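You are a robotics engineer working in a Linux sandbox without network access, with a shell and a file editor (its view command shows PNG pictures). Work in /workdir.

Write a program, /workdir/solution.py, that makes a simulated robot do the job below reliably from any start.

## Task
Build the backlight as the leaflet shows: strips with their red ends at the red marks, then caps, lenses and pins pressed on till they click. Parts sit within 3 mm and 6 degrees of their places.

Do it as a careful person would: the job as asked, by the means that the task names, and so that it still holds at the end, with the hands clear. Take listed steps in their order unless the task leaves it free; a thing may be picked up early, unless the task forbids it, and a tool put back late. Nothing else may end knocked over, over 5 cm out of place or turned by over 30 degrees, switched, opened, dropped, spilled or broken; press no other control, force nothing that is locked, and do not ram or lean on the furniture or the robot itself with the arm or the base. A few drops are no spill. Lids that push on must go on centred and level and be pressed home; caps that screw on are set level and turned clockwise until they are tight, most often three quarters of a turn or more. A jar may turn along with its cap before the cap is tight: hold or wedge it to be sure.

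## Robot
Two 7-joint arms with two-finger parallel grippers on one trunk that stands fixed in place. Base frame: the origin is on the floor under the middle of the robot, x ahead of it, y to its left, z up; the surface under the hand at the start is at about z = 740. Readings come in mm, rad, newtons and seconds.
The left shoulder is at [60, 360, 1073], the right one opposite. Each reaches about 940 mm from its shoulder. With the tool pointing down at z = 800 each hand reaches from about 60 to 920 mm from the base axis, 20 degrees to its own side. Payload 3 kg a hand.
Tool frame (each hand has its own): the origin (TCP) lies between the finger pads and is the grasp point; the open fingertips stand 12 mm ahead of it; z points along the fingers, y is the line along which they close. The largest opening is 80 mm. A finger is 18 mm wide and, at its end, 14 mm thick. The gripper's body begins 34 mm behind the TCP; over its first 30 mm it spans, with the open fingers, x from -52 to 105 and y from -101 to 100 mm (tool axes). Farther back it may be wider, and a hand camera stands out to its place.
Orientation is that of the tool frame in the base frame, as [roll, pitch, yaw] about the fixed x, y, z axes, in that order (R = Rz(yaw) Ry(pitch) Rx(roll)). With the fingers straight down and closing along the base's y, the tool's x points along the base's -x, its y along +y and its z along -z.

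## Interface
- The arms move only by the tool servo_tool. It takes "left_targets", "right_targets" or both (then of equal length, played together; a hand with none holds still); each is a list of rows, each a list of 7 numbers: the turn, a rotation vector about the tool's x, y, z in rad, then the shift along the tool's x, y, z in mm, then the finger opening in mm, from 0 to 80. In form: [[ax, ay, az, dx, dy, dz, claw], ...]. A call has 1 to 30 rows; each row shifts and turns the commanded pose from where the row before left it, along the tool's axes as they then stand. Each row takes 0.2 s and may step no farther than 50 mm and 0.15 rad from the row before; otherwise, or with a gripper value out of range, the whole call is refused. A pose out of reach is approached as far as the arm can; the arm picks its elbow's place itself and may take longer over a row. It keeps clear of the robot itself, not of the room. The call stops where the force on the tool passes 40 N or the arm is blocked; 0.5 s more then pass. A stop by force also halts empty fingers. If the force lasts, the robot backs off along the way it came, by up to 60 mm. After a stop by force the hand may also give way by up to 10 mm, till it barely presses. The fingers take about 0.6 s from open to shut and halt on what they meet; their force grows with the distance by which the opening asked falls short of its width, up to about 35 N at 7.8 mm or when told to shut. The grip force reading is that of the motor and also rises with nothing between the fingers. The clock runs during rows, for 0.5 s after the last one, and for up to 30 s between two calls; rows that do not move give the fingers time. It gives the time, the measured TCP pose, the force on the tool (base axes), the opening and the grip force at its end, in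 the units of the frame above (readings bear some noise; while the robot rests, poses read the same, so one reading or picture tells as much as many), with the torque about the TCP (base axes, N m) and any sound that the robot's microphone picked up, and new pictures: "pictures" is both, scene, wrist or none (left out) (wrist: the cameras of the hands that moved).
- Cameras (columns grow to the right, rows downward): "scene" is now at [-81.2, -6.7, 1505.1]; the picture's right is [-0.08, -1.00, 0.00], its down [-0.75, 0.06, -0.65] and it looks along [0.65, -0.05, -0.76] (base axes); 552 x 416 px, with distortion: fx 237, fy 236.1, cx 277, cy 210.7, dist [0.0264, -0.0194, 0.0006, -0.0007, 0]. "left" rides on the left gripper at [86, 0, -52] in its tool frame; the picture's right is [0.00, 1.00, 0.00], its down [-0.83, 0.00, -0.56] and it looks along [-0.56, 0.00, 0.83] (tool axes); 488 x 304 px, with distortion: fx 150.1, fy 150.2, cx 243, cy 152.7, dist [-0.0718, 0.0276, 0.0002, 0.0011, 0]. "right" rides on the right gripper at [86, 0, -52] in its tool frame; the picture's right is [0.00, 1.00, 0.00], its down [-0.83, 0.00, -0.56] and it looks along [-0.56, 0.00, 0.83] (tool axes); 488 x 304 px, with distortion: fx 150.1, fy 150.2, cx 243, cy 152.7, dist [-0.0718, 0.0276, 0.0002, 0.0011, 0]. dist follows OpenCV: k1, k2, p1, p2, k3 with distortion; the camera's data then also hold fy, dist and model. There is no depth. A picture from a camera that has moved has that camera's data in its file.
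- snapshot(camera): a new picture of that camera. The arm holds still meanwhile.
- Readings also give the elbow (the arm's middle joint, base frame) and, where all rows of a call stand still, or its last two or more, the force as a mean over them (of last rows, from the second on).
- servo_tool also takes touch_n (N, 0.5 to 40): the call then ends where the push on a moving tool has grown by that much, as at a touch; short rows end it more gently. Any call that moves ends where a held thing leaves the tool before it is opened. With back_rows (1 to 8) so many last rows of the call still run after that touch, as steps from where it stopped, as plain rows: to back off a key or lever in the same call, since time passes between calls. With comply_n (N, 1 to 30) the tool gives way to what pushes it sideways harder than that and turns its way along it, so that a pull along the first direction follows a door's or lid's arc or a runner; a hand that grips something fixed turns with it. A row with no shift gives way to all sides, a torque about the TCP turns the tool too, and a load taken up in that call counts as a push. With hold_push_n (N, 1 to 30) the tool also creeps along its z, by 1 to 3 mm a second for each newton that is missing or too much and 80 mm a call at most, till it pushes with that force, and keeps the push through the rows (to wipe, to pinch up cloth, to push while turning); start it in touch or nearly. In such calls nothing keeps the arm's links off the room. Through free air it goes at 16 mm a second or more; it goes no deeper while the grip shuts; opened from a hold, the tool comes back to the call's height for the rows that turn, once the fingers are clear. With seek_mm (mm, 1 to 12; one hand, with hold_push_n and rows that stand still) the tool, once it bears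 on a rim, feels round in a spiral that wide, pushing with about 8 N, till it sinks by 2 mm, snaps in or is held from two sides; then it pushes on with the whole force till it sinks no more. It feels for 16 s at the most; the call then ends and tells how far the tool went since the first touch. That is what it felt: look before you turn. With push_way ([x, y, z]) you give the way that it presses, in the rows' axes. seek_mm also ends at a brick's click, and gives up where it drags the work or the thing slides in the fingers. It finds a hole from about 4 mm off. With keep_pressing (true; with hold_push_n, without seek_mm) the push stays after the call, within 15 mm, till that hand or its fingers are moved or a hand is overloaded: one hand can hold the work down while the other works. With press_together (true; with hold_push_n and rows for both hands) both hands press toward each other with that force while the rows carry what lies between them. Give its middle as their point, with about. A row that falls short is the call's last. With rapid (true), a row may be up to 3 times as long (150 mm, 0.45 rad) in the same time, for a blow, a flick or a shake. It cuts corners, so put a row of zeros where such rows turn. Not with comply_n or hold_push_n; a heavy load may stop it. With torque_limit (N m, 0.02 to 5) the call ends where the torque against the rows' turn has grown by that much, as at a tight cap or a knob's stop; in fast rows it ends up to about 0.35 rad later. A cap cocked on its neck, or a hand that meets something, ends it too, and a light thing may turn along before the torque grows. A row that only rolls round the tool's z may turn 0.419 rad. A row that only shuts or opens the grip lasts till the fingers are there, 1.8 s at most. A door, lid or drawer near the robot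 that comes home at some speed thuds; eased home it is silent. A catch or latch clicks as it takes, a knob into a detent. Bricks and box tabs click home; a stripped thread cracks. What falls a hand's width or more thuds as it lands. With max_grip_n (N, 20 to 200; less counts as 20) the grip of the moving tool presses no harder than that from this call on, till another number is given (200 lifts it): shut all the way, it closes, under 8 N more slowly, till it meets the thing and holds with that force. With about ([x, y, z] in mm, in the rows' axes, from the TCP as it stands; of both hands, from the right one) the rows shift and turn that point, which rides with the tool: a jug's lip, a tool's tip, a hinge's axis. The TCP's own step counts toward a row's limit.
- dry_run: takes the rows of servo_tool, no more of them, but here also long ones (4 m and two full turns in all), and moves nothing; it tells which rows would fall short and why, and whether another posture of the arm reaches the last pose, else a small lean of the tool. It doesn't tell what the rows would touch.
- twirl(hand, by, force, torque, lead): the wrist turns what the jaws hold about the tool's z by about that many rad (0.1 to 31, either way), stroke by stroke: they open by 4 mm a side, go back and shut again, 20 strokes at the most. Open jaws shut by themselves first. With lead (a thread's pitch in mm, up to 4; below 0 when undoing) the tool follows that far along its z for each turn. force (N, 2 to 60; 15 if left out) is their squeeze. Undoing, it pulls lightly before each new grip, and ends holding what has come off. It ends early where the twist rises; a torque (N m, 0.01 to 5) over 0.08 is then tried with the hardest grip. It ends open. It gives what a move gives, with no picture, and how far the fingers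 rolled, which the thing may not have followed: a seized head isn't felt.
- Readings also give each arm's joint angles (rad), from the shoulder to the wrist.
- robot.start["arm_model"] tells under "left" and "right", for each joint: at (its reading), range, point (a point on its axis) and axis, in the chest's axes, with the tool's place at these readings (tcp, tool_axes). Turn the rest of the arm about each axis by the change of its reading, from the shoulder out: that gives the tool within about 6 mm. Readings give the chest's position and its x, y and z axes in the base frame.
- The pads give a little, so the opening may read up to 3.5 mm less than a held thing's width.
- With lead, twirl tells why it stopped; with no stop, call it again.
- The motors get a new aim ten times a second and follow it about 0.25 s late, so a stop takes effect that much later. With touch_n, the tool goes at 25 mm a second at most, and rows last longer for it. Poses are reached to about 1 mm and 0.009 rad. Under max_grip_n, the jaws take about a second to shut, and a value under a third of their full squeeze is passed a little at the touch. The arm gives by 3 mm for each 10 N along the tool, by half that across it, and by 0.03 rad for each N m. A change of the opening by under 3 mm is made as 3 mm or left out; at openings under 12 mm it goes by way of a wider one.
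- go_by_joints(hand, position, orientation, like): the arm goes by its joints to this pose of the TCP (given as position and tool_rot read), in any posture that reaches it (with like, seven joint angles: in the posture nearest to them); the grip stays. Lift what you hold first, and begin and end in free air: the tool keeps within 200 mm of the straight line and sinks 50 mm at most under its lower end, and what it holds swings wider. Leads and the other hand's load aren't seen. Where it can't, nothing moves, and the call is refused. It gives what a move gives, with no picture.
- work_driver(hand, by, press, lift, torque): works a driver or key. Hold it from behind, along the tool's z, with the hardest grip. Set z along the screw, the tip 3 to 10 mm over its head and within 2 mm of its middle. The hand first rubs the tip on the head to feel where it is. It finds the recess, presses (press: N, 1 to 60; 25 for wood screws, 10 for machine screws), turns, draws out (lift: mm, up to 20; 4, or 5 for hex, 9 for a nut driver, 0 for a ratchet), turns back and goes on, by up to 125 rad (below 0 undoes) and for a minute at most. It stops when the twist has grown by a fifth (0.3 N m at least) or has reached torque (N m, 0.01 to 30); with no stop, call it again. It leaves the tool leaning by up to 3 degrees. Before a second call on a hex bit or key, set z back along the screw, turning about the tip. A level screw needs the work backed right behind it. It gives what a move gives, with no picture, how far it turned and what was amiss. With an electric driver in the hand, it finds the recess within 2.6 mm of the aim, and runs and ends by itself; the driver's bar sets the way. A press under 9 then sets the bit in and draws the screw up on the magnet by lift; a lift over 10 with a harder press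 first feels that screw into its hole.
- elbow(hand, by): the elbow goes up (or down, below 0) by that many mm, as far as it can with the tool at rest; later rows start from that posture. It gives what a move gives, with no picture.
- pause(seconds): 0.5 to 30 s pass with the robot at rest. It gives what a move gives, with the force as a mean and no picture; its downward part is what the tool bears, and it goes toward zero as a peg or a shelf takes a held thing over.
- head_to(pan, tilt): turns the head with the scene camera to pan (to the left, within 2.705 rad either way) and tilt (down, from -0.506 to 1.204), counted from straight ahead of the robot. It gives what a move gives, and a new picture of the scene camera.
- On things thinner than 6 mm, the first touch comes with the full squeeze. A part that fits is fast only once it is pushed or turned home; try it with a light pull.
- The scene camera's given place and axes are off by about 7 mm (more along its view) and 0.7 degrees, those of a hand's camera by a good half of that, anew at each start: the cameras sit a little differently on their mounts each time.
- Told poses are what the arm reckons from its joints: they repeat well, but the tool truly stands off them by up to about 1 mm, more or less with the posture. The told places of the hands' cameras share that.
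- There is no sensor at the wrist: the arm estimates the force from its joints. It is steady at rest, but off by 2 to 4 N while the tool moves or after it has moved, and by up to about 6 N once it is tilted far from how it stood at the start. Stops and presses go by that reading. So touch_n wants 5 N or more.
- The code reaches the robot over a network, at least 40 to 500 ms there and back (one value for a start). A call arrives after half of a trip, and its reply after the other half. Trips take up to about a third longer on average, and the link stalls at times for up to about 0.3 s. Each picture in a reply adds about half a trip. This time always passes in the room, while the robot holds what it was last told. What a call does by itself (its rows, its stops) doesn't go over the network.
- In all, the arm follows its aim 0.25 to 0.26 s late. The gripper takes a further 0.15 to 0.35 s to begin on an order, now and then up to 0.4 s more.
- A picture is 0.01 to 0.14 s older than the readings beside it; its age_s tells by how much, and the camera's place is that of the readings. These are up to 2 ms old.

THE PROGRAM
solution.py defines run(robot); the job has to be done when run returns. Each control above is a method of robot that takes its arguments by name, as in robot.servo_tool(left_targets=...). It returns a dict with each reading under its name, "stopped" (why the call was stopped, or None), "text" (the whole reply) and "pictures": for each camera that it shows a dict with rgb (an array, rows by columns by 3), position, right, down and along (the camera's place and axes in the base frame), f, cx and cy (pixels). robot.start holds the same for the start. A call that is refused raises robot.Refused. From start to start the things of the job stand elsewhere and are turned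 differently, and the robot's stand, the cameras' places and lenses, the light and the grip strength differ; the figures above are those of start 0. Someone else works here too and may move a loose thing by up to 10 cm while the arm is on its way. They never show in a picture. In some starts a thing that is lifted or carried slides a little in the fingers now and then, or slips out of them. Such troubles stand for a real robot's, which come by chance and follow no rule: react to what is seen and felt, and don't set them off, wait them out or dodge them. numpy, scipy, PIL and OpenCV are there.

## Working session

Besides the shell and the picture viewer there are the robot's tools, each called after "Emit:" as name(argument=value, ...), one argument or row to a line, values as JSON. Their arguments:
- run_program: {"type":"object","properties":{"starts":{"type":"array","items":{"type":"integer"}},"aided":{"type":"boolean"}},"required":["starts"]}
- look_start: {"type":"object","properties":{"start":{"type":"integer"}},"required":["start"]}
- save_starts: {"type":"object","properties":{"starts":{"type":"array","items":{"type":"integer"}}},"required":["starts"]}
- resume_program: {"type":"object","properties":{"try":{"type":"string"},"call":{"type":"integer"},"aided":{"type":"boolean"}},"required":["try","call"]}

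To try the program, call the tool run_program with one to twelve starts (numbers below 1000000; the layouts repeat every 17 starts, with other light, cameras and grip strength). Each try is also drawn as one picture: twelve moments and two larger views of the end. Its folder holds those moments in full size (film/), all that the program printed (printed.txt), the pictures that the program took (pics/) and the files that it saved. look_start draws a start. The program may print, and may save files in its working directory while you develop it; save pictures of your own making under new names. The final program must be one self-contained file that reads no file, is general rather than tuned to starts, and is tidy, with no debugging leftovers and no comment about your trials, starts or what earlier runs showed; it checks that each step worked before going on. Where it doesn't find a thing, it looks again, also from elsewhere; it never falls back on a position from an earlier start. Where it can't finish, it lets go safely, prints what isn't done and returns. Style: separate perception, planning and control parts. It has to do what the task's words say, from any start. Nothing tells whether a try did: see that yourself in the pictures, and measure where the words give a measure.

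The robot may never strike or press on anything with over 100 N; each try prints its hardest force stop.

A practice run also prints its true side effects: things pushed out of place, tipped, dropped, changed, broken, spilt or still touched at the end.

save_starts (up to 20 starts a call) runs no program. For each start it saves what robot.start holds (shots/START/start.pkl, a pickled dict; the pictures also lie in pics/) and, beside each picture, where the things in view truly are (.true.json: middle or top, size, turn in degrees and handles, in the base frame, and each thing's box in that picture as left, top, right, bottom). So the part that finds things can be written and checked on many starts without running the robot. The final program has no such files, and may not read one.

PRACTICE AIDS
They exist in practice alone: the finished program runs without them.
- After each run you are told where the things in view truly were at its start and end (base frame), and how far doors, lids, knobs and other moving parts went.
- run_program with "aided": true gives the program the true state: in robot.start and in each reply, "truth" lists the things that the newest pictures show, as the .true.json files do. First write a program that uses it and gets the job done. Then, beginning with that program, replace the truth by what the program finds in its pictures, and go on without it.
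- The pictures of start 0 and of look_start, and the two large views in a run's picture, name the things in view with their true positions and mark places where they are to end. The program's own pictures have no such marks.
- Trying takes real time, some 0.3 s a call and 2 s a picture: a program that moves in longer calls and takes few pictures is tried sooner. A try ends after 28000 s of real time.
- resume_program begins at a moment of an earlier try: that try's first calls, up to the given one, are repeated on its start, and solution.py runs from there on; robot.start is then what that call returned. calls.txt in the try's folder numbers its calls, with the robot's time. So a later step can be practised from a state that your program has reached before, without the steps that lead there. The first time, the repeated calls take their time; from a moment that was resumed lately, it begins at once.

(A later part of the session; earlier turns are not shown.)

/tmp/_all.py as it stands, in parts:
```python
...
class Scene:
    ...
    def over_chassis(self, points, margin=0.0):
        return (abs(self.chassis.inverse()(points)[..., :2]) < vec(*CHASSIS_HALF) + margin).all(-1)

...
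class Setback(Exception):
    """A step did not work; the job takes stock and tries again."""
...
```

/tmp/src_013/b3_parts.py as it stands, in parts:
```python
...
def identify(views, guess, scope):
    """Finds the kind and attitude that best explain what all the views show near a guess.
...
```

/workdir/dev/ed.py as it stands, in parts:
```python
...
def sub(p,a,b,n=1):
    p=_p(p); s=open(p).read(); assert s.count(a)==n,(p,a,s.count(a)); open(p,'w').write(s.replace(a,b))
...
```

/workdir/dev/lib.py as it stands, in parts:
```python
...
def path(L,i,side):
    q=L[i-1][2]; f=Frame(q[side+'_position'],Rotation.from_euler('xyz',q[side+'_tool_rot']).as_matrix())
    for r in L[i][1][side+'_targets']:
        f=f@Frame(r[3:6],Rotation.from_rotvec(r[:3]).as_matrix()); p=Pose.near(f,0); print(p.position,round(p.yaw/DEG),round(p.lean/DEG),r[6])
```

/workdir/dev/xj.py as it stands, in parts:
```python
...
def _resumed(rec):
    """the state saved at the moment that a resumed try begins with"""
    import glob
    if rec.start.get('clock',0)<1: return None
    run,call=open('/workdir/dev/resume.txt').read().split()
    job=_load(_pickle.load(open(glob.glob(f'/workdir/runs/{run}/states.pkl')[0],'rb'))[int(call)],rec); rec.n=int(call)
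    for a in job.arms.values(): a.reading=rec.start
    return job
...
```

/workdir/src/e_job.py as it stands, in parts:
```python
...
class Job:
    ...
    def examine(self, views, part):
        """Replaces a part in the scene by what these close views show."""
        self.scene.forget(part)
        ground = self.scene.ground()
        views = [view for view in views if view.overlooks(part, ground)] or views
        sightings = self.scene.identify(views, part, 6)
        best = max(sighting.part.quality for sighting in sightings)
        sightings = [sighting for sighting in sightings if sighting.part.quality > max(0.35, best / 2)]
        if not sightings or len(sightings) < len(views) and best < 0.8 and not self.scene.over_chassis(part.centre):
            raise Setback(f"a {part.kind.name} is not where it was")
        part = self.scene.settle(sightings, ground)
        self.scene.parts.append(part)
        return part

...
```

```bash
cd /workdir; python3 - <<'E'
import sys; sys.path.insert(0,'/workdir/dev')
from ed import *
sub('b4_scene.py','NOTHING_TO_REPLACE','') if False else None
print(open('/workdir/dev/ed.py').read())
E
cat src/c3_planner.py src/c1_reach.py src/c2_relief.py
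```

```text
def _p(p): return '/workdir/'+(p if '/' in p else 'src/'+p)
def sub(p,a,b,n=1):
    p=_p(p); s=open(p).read(); assert s.count(a)==n,(p,a,s.count(a)); open(p,'w').write(s.replace(a,b))
def between(p,a,b,new):
    p=_p(p); s=open(p).read(); i=s.index(a); j=s.index(b,i) if b else len(s); open(p,'w').write(s[:i]+new+s[j:])



@dataclass
class Transfer:
    """How a thing is taken, how the tool will lean at the put, and whether that is at a seat.

    hold is the thing's frame in the tool's; spare is how much deeper than pick
    the fingers should go if they find room.
    """
    side: str
    pick: Pose
    hold: Frame
    width: float
    opening: float
    put_lean: float
    seating: bool = True
    spare: float = 0.0


class Planner:
    """Chooses poses and routes that the arms can reach and that touch nothing."""

    YAWS = np.arange(0, 360, 15) * DEG
    LEAN_RANGE = (-50 * DEG, 35 * DEG)
    LEAN_OVER_HOLDER = 41 * DEG
    TRAVEL_HEIGHT = 46.0
    DETOUR_COST = 5.0
    PARKING = vec(380, 520, 220)
    STATIONS = ((690, 420), (660, 120), (420, 120), (430, 420))

    def __init__(self, scene, arms, without=None):
        self.scene, self.arms, self.without = scene, arms, without
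        self.relief = Relief(scene.table, scene.pieces(without))
        self._hole_costs = {}

    def _turn_cost(self, side, yaw):
        pose = self.arms[side].pose
        return 0.2 * abs(yaw - pose.yaw) + (apart(pose.position, self.parking(side).position) < 20)

    def _pose(self, side, grip, target, yaw, lean):
        return Pose.placing(grip, target, self.arms[side].reach.wound(target, yaw), lean)

    def _effort(self, side, pose, opening, width=None):
        reach = self.arms[side].reach
        strain = reach.strain(pose)
        across = (-reach.mirror * pose.frame([(0, 0, 0), (0, 0, -250)])[:, 1]).max()
        trespass = max(0.0, across - 120) / 100 + max(0.0, across - 280) / 20
        return strain + trespass + crowding(self.relief, pose, opening, width) if np.isfinite(strain) else strain

    # Ways and views

    def route(self, side, goal, load):
        """A safe way from where an arm stands to the goal, with load's points in its hand, or None."""
        arm = self.arms[side]
        points = np.vstack([BODY_POINTS, finger_points(round(arm.opening))[::3], load])

        def lifted(pose):
            return pose.raised(max(0.0, self.scene.table + self.TRAVEL_HEIGHT - pose.frame(points)[:, 2].min()))

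        def safe(way):
            steps = [step for a, b in zip(way, way[1:]) for step in a.steps_to(b, 15, 0.1)]
            return all(arm.reach.strain(step, 1) < np.inf and self.relief.clears(step.frame(points), 6, 1.5)
                       for step in steps)

        ends = [lifted(arm.pose), lifted(goal)]
        for radii, leaning, rise in itertools.product(((900,), (640,), (540, 500), (450,)), (1, 0), (0, 70, 160)):
            first, last = (arm.reach.within(end, *radii).raised(rise) for end in ends)
            vias = [first, lifted(replace(first, lean=leaning * first.lean)),
                    lifted(replace(last, lean=leaning * last.lean)), last]
            way = [ends[0], *vias, ends[1]]
            if safe(way):
                return way + [goal]
        return None

    def parking(self, side):
        """Where an arm is out of the other one's way."""
        return Pose(self.PARKING * (1, self.arms[side].reach.mirror, 1) + self.scene.table * UP, 0.0)

    def stations(self, side, turn):
        """Poses that overlook an arm's half of the table; each turn has other ones."""
        mirror = self.arms[side].reach.mirror
        shift, yaw = (55 * heading(2.4 * turn), 25 * DEG * np.sin(2 * turn)) if turn else (np.zeros(3), 0.0)
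        poses = [self._pose(side, CAMERA, vec(x, mirror * y, self.scene.table + 280) + shift, mirror * yaw, -18 * DEG)
                 for x, y in self.STATIONS]
        choices = [[self.arms[side].reach.within(pose, radius) for radius in (900, 680, 640, 600)] for pose in poses]
        usable = [[pose for pose in choice if self._effort(side, pose, 40) < np.inf] for choice in choices]
        return [choice[0] for choice in usable if choice]

    def look(self, side, target, distance, slant=0.0, yaws=YAWS):
        """The cost and the pose of a clear view of a point, from about that distance and angle off the vertical."""
        def ray(yaw, off):
            return heading(yaw) * np.sin(slant + off) - UP * np.cos(slant + off)

        def pose(yaw, off, aside, length):
            return self._pose(side, CAMERA, target - length * ray(yaw, off), yaw, slant + off + aside - CAMERA_TILT)

        def further_cost(choice):
            sight_line = target - np.arange(22, choice[3], 3)[:, None] * ray(*choice[:2])
            return self._effort(side, pose(*choice).raised(-12), 40) if self.relief.clears(sight_line, 3, 0) else np.inf

        candidates = [(self._turn_cost(side, self.arms[side].reach.wound(target, yaw)) + abs(off) / 8
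                       + abs(aside - 12) / 20 + further * 4, (yaw, off * DEG, aside * DEG, distance * (1 + further)))
                      for yaw in yaws for off in (0, -12, 12, 24, 36) for aside in (0, 12, 24)
                      for further in (0, 0.2, 0.5)]
        cost, choice = cheapest(candidates, further_cost)
        return cost, choice and pose(*choice)

    def calibration_looks(self, side):
        """Views of the chassis from several sides and distances."""
        chassis, reach = self.scene.chassis, self.arms[side].reach
        looks = [self.look(side, chassis((x, 0, FLOOR_HEIGHT)), distance, slant * DEG,
                           reach.outward(chassis.origin) + (reach.mirror * turn + vec(0, -15, 15)) * DEG)
                 for x, distance, slant, turn in ((0, 270, 4, 0), (-70, 170, 0, 45), (-70, 150, 24, 0),
                                                  (40, 170, 0, -30), (-60, 170, 0, -90))]
        return [pose for _, pose in looks if pose]

    def bench(self, near, room=45):
        """Free places on the table, each with a cost for its distance and for being close to the edge."""
        places = self.scene.bare_table * (1, 1, 0) + self.scene.table * UP
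        places = places[self.relief.under(places, room) < self.scene.table + 1]
        return [(apart(place, near) / 120 + max(0, 120 - self.scene.inland(place)) / 40, place) for place in places]

    def probe(self, side):
        """A pose in which the shut fingertips would just touch a free place on the table, or None."""
        reach = self.arms[side].reach
        poses = [(cost, Pose(place + FINGER_TIP * UP, reach.outward(place)))
                 for cost, place in self.bench(self.scene.chassis.origin, 60)]
        return cheapest(poses, lambda pose: self._effort(side, pose.raised(1), 0))[1]

    # Strips

    @staticmethod
    def _strip_grips():
        """The cost of each way of holding a strip, with its frame in the tool's, its width and the bite it lacks."""
        for turn, lean in itertools.product(vec(0, 180, 90, -90) * DEG, vec(0, -10, 10, -20, 20) * DEG):
            across = abs(np.sin(turn)) < 0.5
            if across:
                for offset, spare in itertools.product((0, -18, 18, -45, 45, -64, 64, -100, 100, 125), (0, 1.5, 3)):
                    tool = Pose(vec(offset, 0, 7.5 + spare), turn, lean)
                    yield (abs(lean) * 7 + abs(offset) / 30 + spare ** 2 * (0.6 + abs(offset) / 60),
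                           tool.frame.inverse(), 2 * STRIP_HALF[1], spare)
            for spare in (0, 2):
                tool = Pose.placing(FINGER_TIP * UP, vec(PLUG[0], 0, 1 + spare + FINGER_HALF_WIDTH * abs(np.sin(lean))),
                                    turn, lean)
                yield (abs(lean) * 14 + 6 + spare, tool.frame.inverse(),
                       2 * PLUG_HALF_WIDTH if across else PLUG_SPAN[1] - PLUG_SPAN[0], spare)

    def strip_transfer(self, strip):
        """The best way to take a strip, by its edges or its plug, that is to be laid on a bare rib, or None."""
        def further_cost(choice):
            side, hold, width, opening, _ = choice
            effort = self._effort(side, self.laying(side, hold, strip), opening, width)
            return effort + self.rib(side, hold, width)[0] if np.isfinite(effort) else effort

        _, choice = cheapest([(cost + gap_cost, (side, hold, width, width + 2 * gap, spare))
                              for side in self.arms for cost, hold, width, spare in self._strip_grips()
                              for gap_cost, gap in ((0, 7), (2, 3.5))], further_cost)
        if choice is None:
            return None
        side, hold, width, opening, spare = choice
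        pick = self.laying(side, hold, strip)
        return Transfer(side, pick, hold, width, opening, pick.lean, spare=spare)

    def laying(self, side, hold, place):
        """The pose that brings a strip, held like that, to a place, as nearly as a level closing line allows."""
        tool = place @ hold.inverse()
        pose = Pose.near(tool, self.arms[side].reach.wound(tool.origin, bearing(tool.axes[:, 1]) - np.pi / 2))
        grip = hold.inverse()(FINGER_TIP * UP) * (1, 0, 0)
        return Pose.placing(hold(grip), place(grip), pose.yaw, pose.lean)

    def rib(self, side, hold, width):
        """The cost of the best bare rib for a strip held like that, and its seat with the tool's pose.

        Far ribs come first, so that no strip is carried over a laid one.
        """
        chassis, rack = self.scene.chassis, self.scene.furniture.get("rack", self.scene.chassis)
        face = grid(np.arange(-STRIP_HALF[0], STRIP_HALF[0], 3), (-STRIP_HALF[1] - 2, STRIP_HALF[1] + 2), 0)
        seats = sorted((seat for seat in self.scene.open_seats(None)
                        if self.relief.clears(chassis(seat.point + face.reshape(-1, 3)), 0, 1)),
                       key=lambda seat: -apart(chassis(seat.point), rack.origin))
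        candidates = [(0.5 * rank, (seat, self.laying(side, hold, chassis @ Frame(seat.point))))
                      for rank, seat in enumerate(seats)]
        return cheapest(candidates, lambda pair: 1.5 * self._effort(side, pair[1], width + 6, width))

    # Caps, lenses and pins

    def part_transfer(self, part):
        """The best way to bring a part to a seat, or else one step nearer to that, or None.

        What lies in the chassis is hard to make out, so it is not seated straight away.
        """
        doubtful = part.upright and self.scene.over_chassis(part.centre)
        cost, transfer = (np.inf, None) if doubtful else self._transfer(part, True)
        if cost > self.DETOUR_COST:
            detour_cost, detour = self._transfer(part, False)
            if detour:
                detour_cost += self.place(detour.side, part, detour.hold, detour.put_lean)[0]
            if detour_cost + self.DETOUR_COST < cost:
                return detour
        return transfer

    def _handlings(self, part, advance):
        """The cost, yaw, pick lean and put lean of each way of handling a part.

        To advance is to seat an upright part, to stand up a lying one and to
        lay down an inverted one; else the part is only moved to a better place.
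        """
        level = part.upright or part.inverted
        if part.upright or not advance:
            for yaw, lean in itertools.product(self.YAWS, (0, -10, 10, -20, 20, -30, 30)):
                skew = 0.0 if level else 3 * abs(np.sin(2 * yaw)) + 2 * abs(np.sin(yaw))
                yield abs(lean) / 8 + skew, yaw + part.yaw * (not level), lean * DEG, lean * DEG
            return
        turns = (itertools.product(self.YAWS, (np.pi / 2, -np.pi / 2)) if level
                 else [(part.yaw, part.tilt), (part.yaw + np.pi, -part.tilt)])
        low, high = self.LEAN_RANGE
        for (yaw, turn), lean in itertools.product(turns, np.linspace(low, high, 18)):
            put_lean = np.clip(lean + turn, low, self.LEAN_OVER_HOLDER if part.kind is PIN else high)
            short = abs(lean + turn - put_lean) / DEG
            if short < (6 if part.kind is PIN else 11):
                yield short / 4 + abs(lean + put_lean) / (30 * DEG), yaw, lean, put_lean

    @staticmethod
    def _grips(part, yaw, lean, put_lean, seating):
        """The cost of some points of the tool at which a part's centre may be held, each with the width gripped."""
        turn = Frame(axes=Pose(np.zeros(3), yaw, lean).frame.axes.T @ part.frame.axes)
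        hoops = turn(part.kind.hoops)
        put = Part.at(part.kind, Pose(np.zeros(3), 0, put_lean).frame @ turn)
        grips = []
        for x in (0, -1.5, 1.5, -3, 3, -5, 5, -7, 7):
            points = hoops[abs(hoops[:, 0] + x) < FINGER_HALF_WIDTH + 1]
            low, high = points[:, 1].min(), points[:, 1].max()
            contacts = [points[abs(points[:, 1] - extreme) < 0.13] for extreme in (low, high)]
            column = []
            for z in np.arange(6, 15, 0.5):
                grip = vec(x, -(low + high) / 2, z)
                bite = min(pad_margin(grip + contact).max() for contact in contacts)
                room = part.clearance + tip_height(grip, lean)
                drop = max(0.0, 0.5 - put.clearance - tip_height(grip, put_lean))
                if bite > 1.8 and room > (1.3 if seating else 0.45) and drop < 5:
                    cost = (0.6 * max(0, 5 + 1.5 * seating - bite) + max(0, 3.5 - bite) + 0.03 * x * x
                            + 0.1 * abs(room - 3) + 0.6 * max(0, 1.5 - room) + 0.4 * drop + max(0, drop - 3.8))
                    column.append((cost, grip, round(high - low)))
            grips += [min(column, key=lambda entry: entry[0]), column[-1]] if column else []
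        return grips

    def _transfer(self, part, advance):
        seating = advance and part.upright
        level = part.upright or part.inverted
        grips = functools.lru_cache(None)(lambda *angles: self._grips(part, *angles, seating))
        seat_cost = functools.lru_cache(None)(lambda side, lean, *grip: self.seat(side, part.kind, vec(*grip), lean)[0])
        candidates = []
        for side, (cost, yaw, lean, put_lean) in itertools.product(self.arms, self._handlings(part, advance)):
            rough = self._pose(side, vec(0, 0, 10), part.centre, yaw, lean)
            if np.isfinite(self.arms[side].reach.strain(rough, 1)):
                if advance and part.kind is PIN and not seating:
                    cost += self._hole_cost(side, put_lean)
                candidates += [(cost + grip_cost + gap_cost + self._turn_cost(side, rough.yaw),
                                (side, yaw, lean, put_lean, grip, width, width + 2 * gap))
                               for grip_cost, grip, width in grips(0.0 if level else yaw, lean, put_lean)
                               for gap_cost, gap in ((0, 6), (1, 4), (3, 2.5))]

        def further_cost(choice):
            side, yaw, lean, put_lean, grip, width, opening = choice
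            effort = self._effort(side, self._pose(side, grip, part.centre, yaw, lean), opening, width)
            return effort + seat_cost(side, put_lean, *grip) if seating and np.isfinite(effort) else effort

        cost, choice = cheapest(candidates, further_cost)
        if choice is None:
            return cost, None
        side, yaw, lean, put_lean, grip, width, opening = choice
        pick = self._pose(side, grip, part.centre, yaw, lean)
        return cost, Transfer(side, pick, pick.frame.inverse() @ part.frame, width, opening, put_lean, seating)

    def drag(self, part):
        """How shut fingertips, set on top of a part, can draw it into the open: the side and both poses, or None."""
        floor, top = part.centre[2] - part.clearance, part.centre + part.clearance * UP
        grip, hoops = (FINGER_TIP + 1 - part.clearance) * UP, part.frame(part.kind.hoops)
        yaws = self.scene.chassis.yaw + self.YAWS
        openings = [round(np.ptp(hoops @ heading(yaw + np.pi / 2))) + 14 for yaw in yaws[:12]]
        shifts = []
        for direction, length in itertools.product(yaws, (10, 18, 28, 40)):
            path = part.centre + np.arange(4, length + 1, 2)[:, None] * heading(direction)
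            if self.relief.under(path, round(part.kind.radius - 2)).max() < floor + 2.5:
                room = min(crowding(self.relief, Pose.placing(grip, path[-1], yaw), opening)
                           for yaw, opening in zip(yaws, openings))
                shifts.append((min(room + length / 15, 12 - length / 15), path[-1] - part.centre))
        touches = [(np.hypot(x, y) / 6, side, self._pose(side, vec(x, y, FINGER_TIP), top, yaw, 0.0))
                   for side in self.arms for yaw in yaws for x in (0, -5, 5, -9, 9) for y in (0, -9, 9, -14, 14)]
        touches = [(cost + self._effort(side, pose, 0), side, pose) for cost, side, pose in touches]
        candidates = [(cost + shift_cost, (side, pose, pose.moved(shift)))
                      for cost, side, pose in touches for shift_cost, shift in shifts]
        return cheapest(candidates, lambda choice: max(self._effort(choice[0], step, 0)
                                                       for step in choice[1].steps_to(choice[2], 6, 1)))[1]

    def _effort_over(self, side, place, yaw, lean):
        """A rough measure for handling a part at a place."""
        return self._effort(side, self._pose(side, FINGER_TIP * UP, place + 8 * UP, yaw, lean), 30)

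    def _hole_cost(self, side, lean):
        if (side, lean) not in self._hole_costs:
            efforts = [self._effort_over(side, hole, yaw, lean)
                       for hole in self.scene.free_holes() for yaw in self.YAWS]
            self._hole_costs[side, lean] = min(efforts, default=np.inf)
        return self._hole_costs[side, lean]

    def seat(self, side, kind, grip, lean, seats=None):
        """The cost of the best open seat for a part held like that, and that seat with the tool's pose."""
        chassis = self.scene.chassis
        seats = seats or [seat for seat in self.scene.open_seats(kind)
                          if self.scene.is_free(chassis(seat.point), kind, self.without)]
        candidates = []
        for seat, yaw in itertools.product(seats, self.YAWS):
            pose = self._pose(side, grip, chassis(seat.point), yaw, lean)
            poor_view = (abs(chassis.inverse()(pose.frame(CAMERA))[:2]) - (90, 50)).clip(0).sum() / 60
            candidates.append((poor_view + self._turn_cost(side, pose.yaw), (seat, pose)))
        return cheapest(candidates, lambda pair: 1.5 * self._effort(side, pair[1], round(2 * kind.radius + 8)))

    def over_seat(self, side, seat):
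        """A pose with the fingertips on top of a seat's part, or None."""
        choices = [self.seat(side, seat.kind, (FINGER_TIP + seat.kind.half_height) * UP, lean * DEG, [seat])[1]
                   for lean in (0, 15, -15)]
        return next((choice[1] for choice in choices if choice), None)

    def pressing(self, side, top):
        """A pose, turned like the arm's and as upright as may be, with the fingertips' lowest edge on a point."""
        def leaning(lean):
            edge = vec(np.clip(lean / (5 * DEG), -1, 1) * (FINGER_HALF_WIDTH - 1), 0, FINGER_TIP)
            return Pose.placing(edge, top, arm.pose.yaw, lean)

        arm = self.arms[side]
        return min((leaning(share * arm.pose.lean) for share in (1, 0.5, 0)),
                   key=lambda pose: arm.reach.strain(pose.raised(15)) + abs(pose.lean) / (5 * DEG))

    def place(self, side, part, hold, lean):
        """The cost of the place from which a part is best taken on, and that place with the tool's pose.

        An upright pin goes into a hole of the holder, all else onto the table.
        """
        put = Part.at(part.kind, Pose(np.zeros(3), 0, lean).frame @ hold)
        height = max(put.clearance, 0.5 - tip_height(hold.origin, lean))
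        places = ([(0.0, hole) for hole in self.scene.free_holes()] if part.kind is PIN and put.upright
                  else self.bench(part.centre))
        low, high = self.LEAN_RANGE

        @functools.lru_cache(None)
        def onward_cost(taker, next_lean):
            if put.upright:
                cramped = 15 + apart(self.arms[taker].reach.shoulder, self.scene.chassis.origin) / 100
                return min(cramped, *(self.seat(taker, part.kind, z * UP, next_lean)[0] + z - 10 for z in (10, 12)))
            return self._hole_cost(taker, self.LEAN_OVER_HOLDER if next_lean < 0 else low) if part.kind is PIN else 0.0

        @functools.lru_cache(None)
        def next_cost(index, top_toward):
            if put.upright:
                ways = itertools.product(self.YAWS[::3], vec(0, -10, 20, -20) * DEG)
            elif put.inverted:
                ways = itertools.product(self.YAWS[::3], (low, high))
            else:
                ways = [(top_toward, low), (top_toward + np.pi, high)]
            return min(onward_cost(taker, way[1]) + self._effort_over(taker, places[index][1], *way)
                       + 2 * (taker != side) for way in ways for taker in self.arms)

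        def pose_at(index, yaw):
            pose = self._pose(side, hold.origin, places[index][1] + height * UP, yaw, lean)
            if part.kind is PIN and put.upright:
                return pose.moved((places[index][1] - (pose.frame @ hold)(PEG_TIP)) * (1, 1, 0))
            return pose

        def further_cost(choice):
            index, yaw = choice
            effort = self._effort(side, pose_at(index, yaw), 32)
            top_toward = 0.0 if put.upright or put.inverted else yaw + put.yaw
            return effort + next_cost(index, top_toward) if np.isfinite(effort) else effort

        candidates = [(cost + 0.5 * self._turn_cost(side, self.arms[side].reach.wound(place, yaw)), (index, yaw))
                      for index, (cost, place) in enumerate(places) for yaw in self.YAWS]
        cost, choice = cheapest(candidates, further_cost)
        return cost, choice and (places[choice[0]][1], pose_at(*choice))


# =============================================================================
# Planning
# =============================================================================

class Reach:
    """An arm's kinematics with the elbow up, as far as planning needs them."""

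    UPPER_ARM, FOREARM, FOREARM_KINK = 326.6, 392.8, 12.1 * DEG
    WRIST_TO_TCP, WRIST_OFFSET = 207.0, 88.0
    SPAN = (270.0, 711.0)
    ROLL = (-3.45, 1.88)

    def __init__(self, start, side):
        self.mirror = 1 if side == "left" else -1
        self.shoulder = vec(*start["chest position"]) + start["arm_model"][side]["point"][0]

    def outward(self, point):
        return bearing(point - self.shoulder)

    def swivel(self, tool, elbow):
        """How far the elbow has swung away from its highest place."""
        arm = unit(tool.origin - self.WRIST_TO_TCP * tool.axis - self.shoulder)
        aside = unit(np.cross(UP, arm))
        return abs(np.arctan2((elbow - self.shoulder) @ aside, (elbow - self.shoulder) @ np.cross(arm, aside)))

    def wound(self, point, yaw):
        """The winding of a yaw that the wrist can have at that point."""
        middle = self.outward(point) + self.mirror * sum(self.ROLL) / 2
        return middle + wrap(yaw - middle)

    def within(self, pose, farthest, nearest=0.0):
        """The pose moved toward the shoulder or away from it until it lies between those radii."""
        radius = apart(pose.position, self.shoulder)
        return pose.moved((np.clip(radius, nearest, farthest) - radius) * heading(self.outward(pose.position)))

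    def strain(self, pose, slack=0.0):
        """0 for an easy pose, rising toward the arm's limits, and infinite beyond them.

        The limits keep a margin, which a slack of 1 uses up.
        """
        tool = pose.frame
        flange = tool.origin - self.WRIST_TO_TCP * tool.axis - self.shoulder
        forearm = unit(flange)
        for _ in range(4):
            offset = unit(forearm - (forearm @ tool.axis) * tool.axis)
            wrist = flange - self.WRIST_OFFSET * offset
            span = np.linalg.norm(wrist)
            sag = np.arccos(np.clip((self.FOREARM ** 2 + span ** 2 - self.UPPER_ARM ** 2)
                                    / (2 * self.FOREARM * span), -1, 1))
            pitch = np.arcsin(wrist[2] / span) - sag - self.FOREARM_KINK
            forearm = np.cos(pitch) * heading(bearing(wrist)) + np.sin(pitch) * UP
        bend = np.arccos(forearm @ tool.axis)
        twist = abs(wrap(np.arctan2(offset @ np.cross(UP, heading(bearing(wrist))), offset @ heading(bearing(wrist)))))
        winding = pose.yaw - bearing(wrist)
        roll = self.mirror * (winding + wrap(bearing(-offset @ tool.axes) - winding))
        if not (self.SPAN[0] - 10 * slack < span < self.SPAN[1] + 7 * slack
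                and self.ROLL[0] - 0.15 * slack < roll < self.ROLL[1] + 0.15 * slack
                and bend > (12 - 4 * slack) * DEG and twist < (82 + 6 * slack) * DEG):
            return np.inf
        return (max(0, span - 670) / 40) ** 2 + max(0, 30 * DEG - bend) / (10 * DEG) + max(0, twist - 1.0) / 0.3


def skin(low, high, spacing):
    """Points on the surface of a box."""
    axes = [np.linspace(a, b, int(np.ceil((b - a) / spacing)) + 1) for a, b in zip(low, high)]
    points = np.stack(np.meshgrid(*axes), -1).reshape(-1, 3)
    return points[((points == low) | (points == high)).any(1)]


@functools.lru_cache
def finger_points(opening):
    return np.vstack([skin(low, high, 2.0 if high[2] > 0 else 4.0) for low, high in finger_boxes(opening)])


BODY_POINTS = np.vstack(
    [skin(*PALM_BOX, 7.0), skin((-52, -22, -70), (-32, 22, -44.5), 6.0)]
    + [np.linspace((x, -23, z), (x, 23, z), 8) for a, b in zip(CAMERA_PROFILE, CAMERA_PROFILE[1:])
       for x, z in np.linspace(a, b, 6)]
    + [ring(62, z, 24) for z in range(-100, -300, -20)])


def tip_height(grip, lean):
    """How far the lowest corner of the fingertips lies above a point of the tool."""
    return (grip[2] - FINGER_TIP) * np.cos(lean) + grip[0] * np.sin(lean) - FINGER_HALF_WIDTH * abs(np.sin(lean))


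def pad_margin(points):
    """How far inside the pads' rim points of the tool lie."""
    return np.minimum(FINGER_HALF_WIDTH - abs(points[:, 0]), FINGER_TIP - points[:, 2])


def crowding(relief, pose, opening, width=None):
    """0 where the gripper has plenty of room, more where it has less, infinite where it would touch.

    With width, the fingers must also be free to shut that far.
    """
    tool = pose.frame
    body = tool(BODY_POINTS)
    below = relief.under(body, 7)
    if (body[:, 2] - below >= np.where(below > relief.table + 1, 5, 2)).all() and (
            width is None or relief.clears(tool(finger_points(width + 2)), 0, 0.4)):
        fingers = tool(finger_points(opening))
        for penalty, room in ((0.0, 5), (1.0, 3), (2.5, 2), (5.0, 1)):
            if relief.clears(fingers, room, 0.4):
                return penalty
    return np.inf


def cheapest(candidates, further_cost):
    """The best of some (cost, item) pairs, where further_cost(item) is slow and never negative."""
    best = (np.inf, None)
    for cost, item in sorted(candidates, key=lambda pair: pair[0]):
        if cost >= best[0]:
            break
        best = min(best, (cost + further_cost(item), item), key=lambda pair: pair[0])
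    return best
```

```bash
cd /workdir; cp -r src bak/src_022; python3 - <<'E'
import sys; sys.path.insert(0,'/workdir/dev')
from ed import *
sub('e_job.py','''        sightings = self.scene.identify(views, part, 6)
        best = max(sighting.part.quality for sighting in sightings)
        sightings = [sighting for sighting in sightings if sighting.part.quality > max(0.35, best / 2)]
        if not sightings or len(sightings) < len(views) and best < 0.8 and not self.scene.over_chassis(part.centre):
            raise Setback(f"a {part.kind.name} is not where it was")
''','''        sightings = self.scene.identify(views, part, 6)
        best, latest = max(sighting.part.quality for sighting in sightings), sightings[-1].part.quality
        sightings = [sighting for sighting in sightings if sighting.part.quality > max(0.35, best / 2)]
        doubtful = len(sightings) < len(views) and best < 0.8 and not self.scene.over_chassis(part.centre)
        gone = latest < 0.1 and not self.scene.over_chassis(part.centre, 30)
        if not sightings or doubtful or gone:
            raise Setback(f"a {part.kind.name} is not where it was")
''')
E
cat src/b3_parts.py; sed -n 170,290p src/b1_view.py
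```

```text
# =============================================================================
# Perception: the small parts
# =============================================================================

@functools.lru_cache
def surface(kind):
    """Dense points on a part, with their normals and albedos."""
    points, normals, albedos = [], [], []
    for (r0, z0, _), (r1, z1, albedo) in zip(kind.profile, kind.profile[1:]):
        length = np.hypot(r1 - r0, z1 - z0)
        for share in np.arange(0.15, length, 0.3) / length:
            radius = r0 + share * (r1 - r0)
            spokes = ring(1, 0, int(radius * 21) + 4)
            points.append(radius * spokes + (z0 + share * (z1 - z0)) * UP)
            normals.append((spokes * (z1 - z0) - (r1 - r0) * UP) / length)
            albedos.append(np.full(len(spokes), albedo))
    return np.vstack(points), np.vstack(normals), np.concatenate(albedos)


@dataclass
class Sighting:
    """A part as matched in the view from eye; gain is how much of the picture it explains."""
    part: Part
    eye: np.ndarray
    gain: float

    @property
    def ray(self):
        return unit(self.part.centre - self.eye)


def running_median(image, known, half=30, stride=3):
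    """The median of the known pixels within half of each one along its row."""
    padded = np.pad(np.where(known[..., None], image, np.nan), ((0, 0), (half, half), (0, 0)), constant_values=np.nan)
    windows = np.sort(sliding_window_view(padded, 2 * half + 1, axis=1)[:, ::stride])
    middle = np.isfinite(windows).sum(-1, keepdims=True) // 2
    medians = np.nan_to_num(np.take_along_axis(windows, middle, -1)[..., 0])
    return cv2.resize(medians, image.shape[1::-1])


class Backdrop:
    """How the chassis and its surroundings would look in a view with nothing small in them.

    The view is drawn as a plan.  All that is large runs along the chassis, or
    across it at the ends, so a running median that way leaves only that.
    """

    HALF = (200, 132)

    def __init__(self, view, chassis, details):
        self.eye, self.chassis = chassis.inverse()(view.camera.origin), chassis
        plan = grid(*(np.arange(-half, half + 1) for half in self.HALF), SOCKET_HEIGHT)
        self.points = chassis(plan)
        self.plain = np.ones(plan.shape[:2], np.float32)
        for piece in details:
            cv2.fillConvexPoly(self.plain, cv2.convexHull(self.cells(chassis(piece)).round().astype(np.int32)), 0)
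        self.plain = cv2.erode(self.plain, cv2.getStructuringElement(cv2.MORPH_ELLIPSE, (5, 5)))
        known = view.sees(self.points) & (self.plain > 0)
        colours = view.colours_at(view.project(self.points))
        ends = self.at_the_ends(plan)
        across = running_median(colours.swapaxes(0, 1), (known & ends).T).swapaxes(0, 1)
        self.colours = np.where(ends[..., None], across, running_median(colours, known & ~ends))
        self.difference = (colours - self.colours) * known[..., None]

    def at_the_ends(self, plan):
        """Which lines of sight pass the strips and meet the chassis, or the table, nearer to an end than to a side."""
        ends, met = np.zeros((2, *plan.shape[:2]), bool)
        for height in np.linspace(WALL_HEIGHT, 0, 15):
            points = self.eye + (plan - self.eye) * (height - self.eye[2]) / (SOCKET_HEIGHT - self.eye[2])
            x, y = (abs(points[..., k]) - CHASSIS_HALF[k] for k in (0, 1))
            ends = np.where(met, ends, x > y)
            met |= (np.maximum(x, y) < 0) & ((np.maximum(x, y) > -WALL_THICKNESS) | (height < FLOOR_HEIGHT))
        return ends & (abs(plan[..., 0]) > STRIP_HALF[0])

    def cells(self, points):
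        """Where the lines of sight to some points cross the plan."""
        rays = self.chassis.inverse()(points) - self.eye
        crossings = self.eye + rays * (SOCKET_HEIGHT - self.eye[2]) / np.minimum(rays[..., 2:], -1)
        return (crossings[..., :2] + self.HALF).astype(np.float32)

    def holds(self, point):
        return bool((abs(self.chassis.inverse()(point)[:2]) < CHASSIS_HALF).all())

    def behind(self, points, elsewhere):
        """The backdrop's colours behind some points, or else those given, and whether it is plain there."""
        cells = self.cells(points)
        colours = cv2.remap(self.colours, cells, None, cv2.INTER_LINEAR, np.float32(elsewhere), cv2.BORDER_TRANSPARENT)
        return colours, cv2.remap(self.plain, cells, None, cv2.INTER_NEAREST, borderValue=1)

    def spots(self):
        """The points at which something of a part's size differs most from the backdrop."""
        smooth = cv2.GaussianBlur(self.difference, (0, 0), 1.2)
        oddness = np.hypot(smooth @ BRIGHT, 3 * (smooth @ BLUE)) / (self.colours @ BRIGHT + 40)
        oddness = cv2.GaussianBlur(oddness.clip(0, 0.3), (0, 0), 5)
        return self.points[(oddness == cv2.dilate(oddness, np.ones((13, 13)))) & (oddness > 0.075)]


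class Patch:
    """A small square of a view, redrawn as if the camera faced it, in which parts are matched."""

    GRAIN = 0.5
    STAMP = 42
    SHADOW_WIDTH, SHADOW_DEPTH = 3.2, 0.8
    FAINTEST = 38000

    def __init__(self, view, part, scope, backdrop=None):
        centre, self.eye = part.centre, view.camera.origin
        ahead = unit(centre - self.eye)
        right = unit(np.cross(view.camera.axes[:, 1], ahead))
        self.frame = Frame(centre, np.stack([right, np.cross(ahead, right), ahead], -1))
        self.distance = np.linalg.norm(centre - self.eye)
        self.blur = 0.8 * self.distance / view.focal[0] / self.GRAIN
        self.scope = round(scope / self.GRAIN)
        steps = np.arange(-self.scope - 2 * self.STAMP, self.scope + 2 * self.STAMP + 1) * self.GRAIN
        points = self.frame(grid(steps, steps))
        rgb = view.colours_at(view.project(points))
        inner = np.s_[self.STAMP:-self.STAMP, self.STAMP:-self.STAMP]
        background = cv2.medianBlur(rgb.clip(0, 255).astype(np.uint8), 2 * self.STAMP + 1)[inner]
        background, plain = backdrop.behind(points[inner], background) if backdrop else (background, 1)
        on_white = bool(backdrop) and backdrop.holds(centre)
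        self.bounced_light = 0.15 * on_white
        # A cap, and all that lies on white, is told by its hue, so what a shadow could do counts for less.
        shadow = unit(np.median(background, axis=(0, 1)))
        discount = 0.8 if on_white else 0.7 if part.kind is CAP else 0.0
        self.metric = np.float32(np.eye(3) - discount * np.outer(shadow, shadow))
        self.background = background @ self.metric
        self.difference = rgb[inner] @ self.metric - self.background
        self.seen = np.float32(view.sees(points[inner]) * plain)

    def paint(self, offsets, shades, blur):
        """Draws points, given from the middle of the patch, the later over the earlier."""
        local = offsets @ self.frame.axes
        cells = np.round(local[:, :2] / (1 + local[:, 2:] / self.distance) / self.GRAIN).astype(int) + self.STAMP
        layer = np.zeros((2 * self.STAMP + 1,) * 2, np.float32)
        layer[tuple(cells.clip(0, 2 * self.STAMP).T[::-1])] = shades
        return cv2.GaussianBlur(layer, (0, 0), blur)

    def draw(self, part):
        """How a part in the middle of the patch, with its shadow, would cover it, and how light it would be."""
        points, normals, albedos = surface(part.kind)
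        turn = part.frame.axes
        facing = np.flatnonzero(normals @ (turn.T @ self.frame.axis) < 0.2)
        facing = facing[np.argsort(-points[facing] @ (turn.T @ self.frame.axis))]
        lights = vec(0.1, part.kind.side_light, 1) + self.bounced_light * vec(1, 1, 0)
        shades = albedos[facing] * np.interp(normals[facing] @ turn[2], (-1, 0, 1), lights)
        cover, light = (self.paint(points[facing] @ turn.T, layer, self.blur) for layer in (1, shades))
        footprint = points[normals @ turn[2] > 0.3] @ turn.T * (1, 1, 0) - part.clearance * UP
        shadow = self.paint(footprint, self.SHADOW_DEPTH, self.SHADOW_WIDTH / self.GRAIN)
        return cover + shadow * (1 - cover), light

    def match(self, part):
        """Slides a part's picture over the patch to where it explains most of what differs from the background."""
        def slide(image, stamp):
            return cv2.matchTemplate(image * self.seen, stamp, cv2.TM_CCORR)

        cover, light = self.draw(part)
        colour = np.float32(part.kind.colour) @ self.metric
        agreement = slide(self.difference @ colour, light) + slide(self.background @ colour, light * cover)
        energy = slide(np.float32(colour @ colour), light ** 2) + 1e-3
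        hiding = (2 * slide((self.difference * self.background).sum(-1), cover)
                  + slide((self.background ** 2).sum(-1), cover ** 2))
        brightness = (agreement / energy).clip(*part.kind.brightness)
        gains = 2 * brightness * agreement - brightness ** 2 * energy - hiding
        row, column = (index + 1 for index in np.unravel_index(gains[1:-1, 1:-1].argmax(), gains[1:-1, 1:-1].shape))
        shift = [index - self.scope + np.clip((a - c) / min(2 * (a - 2 * b + c), -1e-6), -1, 1)
                 for index, (a, b, c) in ((column, gains[row, column - 1:column + 2]),
                                          (row, gains[row - 1:row + 2, column]))]
        around = cv2.dilate((light > 0.1).astype(np.float32), np.ones((7, 7), np.uint8))
        window = np.s_[row:row + len(cover), column:column + len(cover)]
        total = ((self.difference[window] ** 2).sum(-1) * self.seen[window] * around).sum()
        shown = (self.seen[window] * light).sum() / light.sum()
        gain = gains[row, column] * self.GRAIN ** 2
        quality = gains[row, column] / (total + 1) if shown > 0.6 and gain > self.FAINTEST else 0.0
        return Sighting(replace(part, centre=self.frame(vec(*shift, 0) * self.GRAIN), quality=quality), self.eye, gain)


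def attitudes(kind):
    """The ways in which a part may rest on a level surface."""
    standing = [(0.0, 0.0)] if kind is PIN else [(0.0, 0.0), (0.0, np.pi)]
    return standing + [(yaw, np.pi / 2) for yaw in np.arange(0, 360, 20) * DEG]


def best_sightings(patches, guess):
    """Finds the kind and attitude that best explain all the patches; returns a sighting for each."""
    def merit(sightings):
        tilt = sightings[0].part.tilt
        likelihood = 1.0 if tilt in (0, np.pi) else 0.99 if tilt == np.pi / 2 else 0.94
        return likelihood * sum(sighting.gain for sighting in sightings)

    def best_of(trials):
        return max(([patch.match(trial) for patch in patches] for trial in trials), key=merit)

    def refined(best, *steps):
        for name, step in steps:
            part = best[0].part
            best = best_of(replace(part, **{name: getattr(part, name) + k * step * DEG}) for k in (0, -1, 1, -2, 2))
        return best

    kinds = [CAP] if guess.kind is CAP else [LENS, PIN]
    best = best_of(Part(kind, guess.centre, *attitude) for kind in kinds for attitude in attitudes(kind))
    if best[0].part.tilt == np.pi / 2:
        best = refined(best, ("yaw", 6), ("tilt", 15), ("yaw", 3))
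        best = refined(best, *[("tilt", 5)] * (best[0].part.tilt != np.pi / 2), ("yaw", 1.5))
    return best


def triangulate(sightings, height, doubt):
    """The point nearest to all the rays, given that it lies about that high."""
    normal, moment = np.outer(UP, UP) / doubt ** 2, UP * height / doubt ** 2
    for sighting in sightings:
        across = np.eye(3) - np.outer(sighting.ray, sighting.ray)
        weight = (250 / np.linalg.norm(sighting.part.centre - sighting.eye)) ** 2
        normal, moment = normal + weight * across, moment + weight * across @ sighting.eye
    return np.linalg.solve(normal, moment)


def strip_in_hand(view, hold):
    """Where a strip lies in the tool's frame, even if it has slid or swung between the pads, or None."""
    spread, best = (3, 1, 1.5, 0.02, 0.03, 0.01), (0.7, None)
    for shift, swing in itertools.product((0, -7, 7), vec(0, -4, 4, -9, 9, -15, 15) * DEG):
        guess = Frame((shift, 0, 0), rotation(0, swing, 0)) @ hold
        fit = fit_outline([view.of_load], strip_outline, nudged(view.tool @ guess), spread, (5, 3, 2, 2))
        if fit.support > best[0] and fit.count > 25:
            best = (fit.support, guess @ Frame.nudge(fit.values))
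        if best[0] > 0.82:
            break
    return best[1]


@dataclass
class Outline:
    """Points on a thing's edges, running anticlockwise round the brighter side."""
    points: np.ndarray
    tangents: np.ndarray
    mixes: np.ndarray

    @classmethod
    def of(cls, points, tangents, mix):
        return cls(points, unit(tangents), np.tile(mix, (len(points), 1)))

    @classmethod
    def join(cls, outlines):
        return cls(*(np.concatenate(column) for column in zip(*(vars(o).values() for o in outlines))))

    @classmethod
    def line(cls, start, end, mix, spacing=3.0, trim=0.0):
        start, end = vec(*start), vec(*end)
        length = np.linalg.norm(end - start)
        shares = np.linspace(trim, length - trim, max(2, round((length - 2 * trim) / spacing) + 1)) / length
        return cls.of(start + shares[:, None] * (end - start), np.tile(end - start, (len(shares), 1)), mix)

    @classmethod
    def rectangle(cls, xs, ys, z, mix, spacing=3.0, trim=2.0):
        corners = [(xs[0], ys[0], z), (xs[1], ys[0], z), (xs[1], ys[1], z), (xs[0], ys[1], z)]
        return cls.join([cls.line(a, b, mix, spacing, trim)
                         for a, b in zip(corners, corners[1:] + corners[:1])])

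    @classmethod
    def circle(cls, centre, radius, mix, count=16):
        spokes = ring(1.0, 0.0, count)
        return cls.of(vec(*centre) + radius * spokes, np.cross(UP, spokes), mix)

    @classmethod
    def silhouette(cls, pieces, eye, mix, spacing=1.5):
        """The outer contour of a union of convex point sets, as seen from eye."""
        ahead = unit(np.concatenate(pieces).mean(0) - eye)
        right = unit(np.cross(ahead, vec(0.36, 0.48, 0.8) if abs(ahead[2]) < 0.4 else vec(1, 0, 0)))
        basis = np.stack([right, np.cross(right, ahead)], -1)

        def flat(points):
            return (100 * (points - eye) @ basis / ((points - eye) @ ahead)[:, None]).astype(np.float32)

        hulls = [piece[cv2.convexHull(flat(piece), returnPoints=False)[:, 0]] for piece in pieces]
        outlines = []
        for hull in hulls:
            loop = np.vstack([hull, hull[:1]])
            run = np.concatenate([[0], np.linalg.norm(np.diff(flat(loop), axis=0), axis=1).cumsum()])
            at = np.arange(0.01, run[-1], spacing)
            side = np.searchsorted(run, at) - 1
            sides = loop[side + 1] - loop[side]
            points = loop[side] + sides * ((at - run[side]) / (run[side + 1] - run[side]))[:, None]
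            keep = np.ones(len(points), bool)
            for other in hulls:
                if other is not hull:
                    polygon = flat(other)
                    keep &= [cv2.pointPolygonTest(polygon, p.tolist(), True) < -0.7 for p in flat(points)]
            outlines.append(cls.of(points[keep], sides[keep], mix))
        return cls.join(outlines)

    def where(self, keep):
        return Outline(*(column[keep] for column in vars(self).values()))


@dataclass
class Fit:
    values: np.ndarray
    support: float
    count: int


def fit_outline(views, outline_from, place, spread, reaches, start=None):
    """Moves a model until its outline lies on the edges in all the views.

    outline_from(eye) gives the outline for an eye in the model's frame, and
    place(values, view) the model's frame.  spread is how far each value is
    expected to lie from zero, reaches the search widths in pixels.  The
    result's support is the share of the visible outline that lies on an edge.
    """
    spread = np.asarray(spread, float)
    values = np.zeros(len(spread)) if start is None else np.array(start, float)
    hits = shown = 0
    for reach in reaches:
        slopes, misses, mixes, shown = [], [], [], 0
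        for view in views:
            frame = place(values, view)
            outline = outline_from(frame.inverse()(view.camera.origin))
            if not len(outline.points):
                continue
            visible, found, normals, offsets = view.find_edges(frame(outline.points), outline, frame.axes, reach)
            points = outline.points[found]
            base = view.project(frame(points))
            moved = [view.project(place(values + 0.01 * step, view)(points)) for step in np.diag(spread)]
            slopes.append(100 * np.einsum("knc,nc->nk", np.array(moved) - base, normals[found]))
            misses.append(offsets[found])
            mixes.append(outline.mixes[found])
            shown += visible.sum()
        if sum(map(len, misses)) < 6:
            return Fit(values, 0.0, 0)
        misses = np.concatenate(misses)
        # Blur makes bright things look a little larger; allow for it in each colour mix.
        groups = np.unique(np.concatenate(mixes), axis=0, return_inverse=True)[1].ravel()
        slopes = np.hstack([np.concatenate(slopes), 0.25 * np.eye(groups.max() + 1)[groups]])
        pull = np.zeros(slopes.shape[1])
        pull[:len(spread)] = values / spread
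        step = np.zeros(slopes.shape[1])
        for scale in np.geomspace(reach, max(0.35, reach / 6), 5):
            weights = 1 / (1 + ((misses - slopes @ step) / scale) ** 2) / 0.5 ** 2
            weighted = slopes.T * weights
            step = np.linalg.solve(weighted @ slopes + np.eye(len(step)), weighted @ misses - pull)
        values = values + step[:len(spread)] * spread
        hits = int((abs(misses - slopes @ step) < 0.7).sum())
    return Fit(values, hits / max(shown, 1), hits)
```

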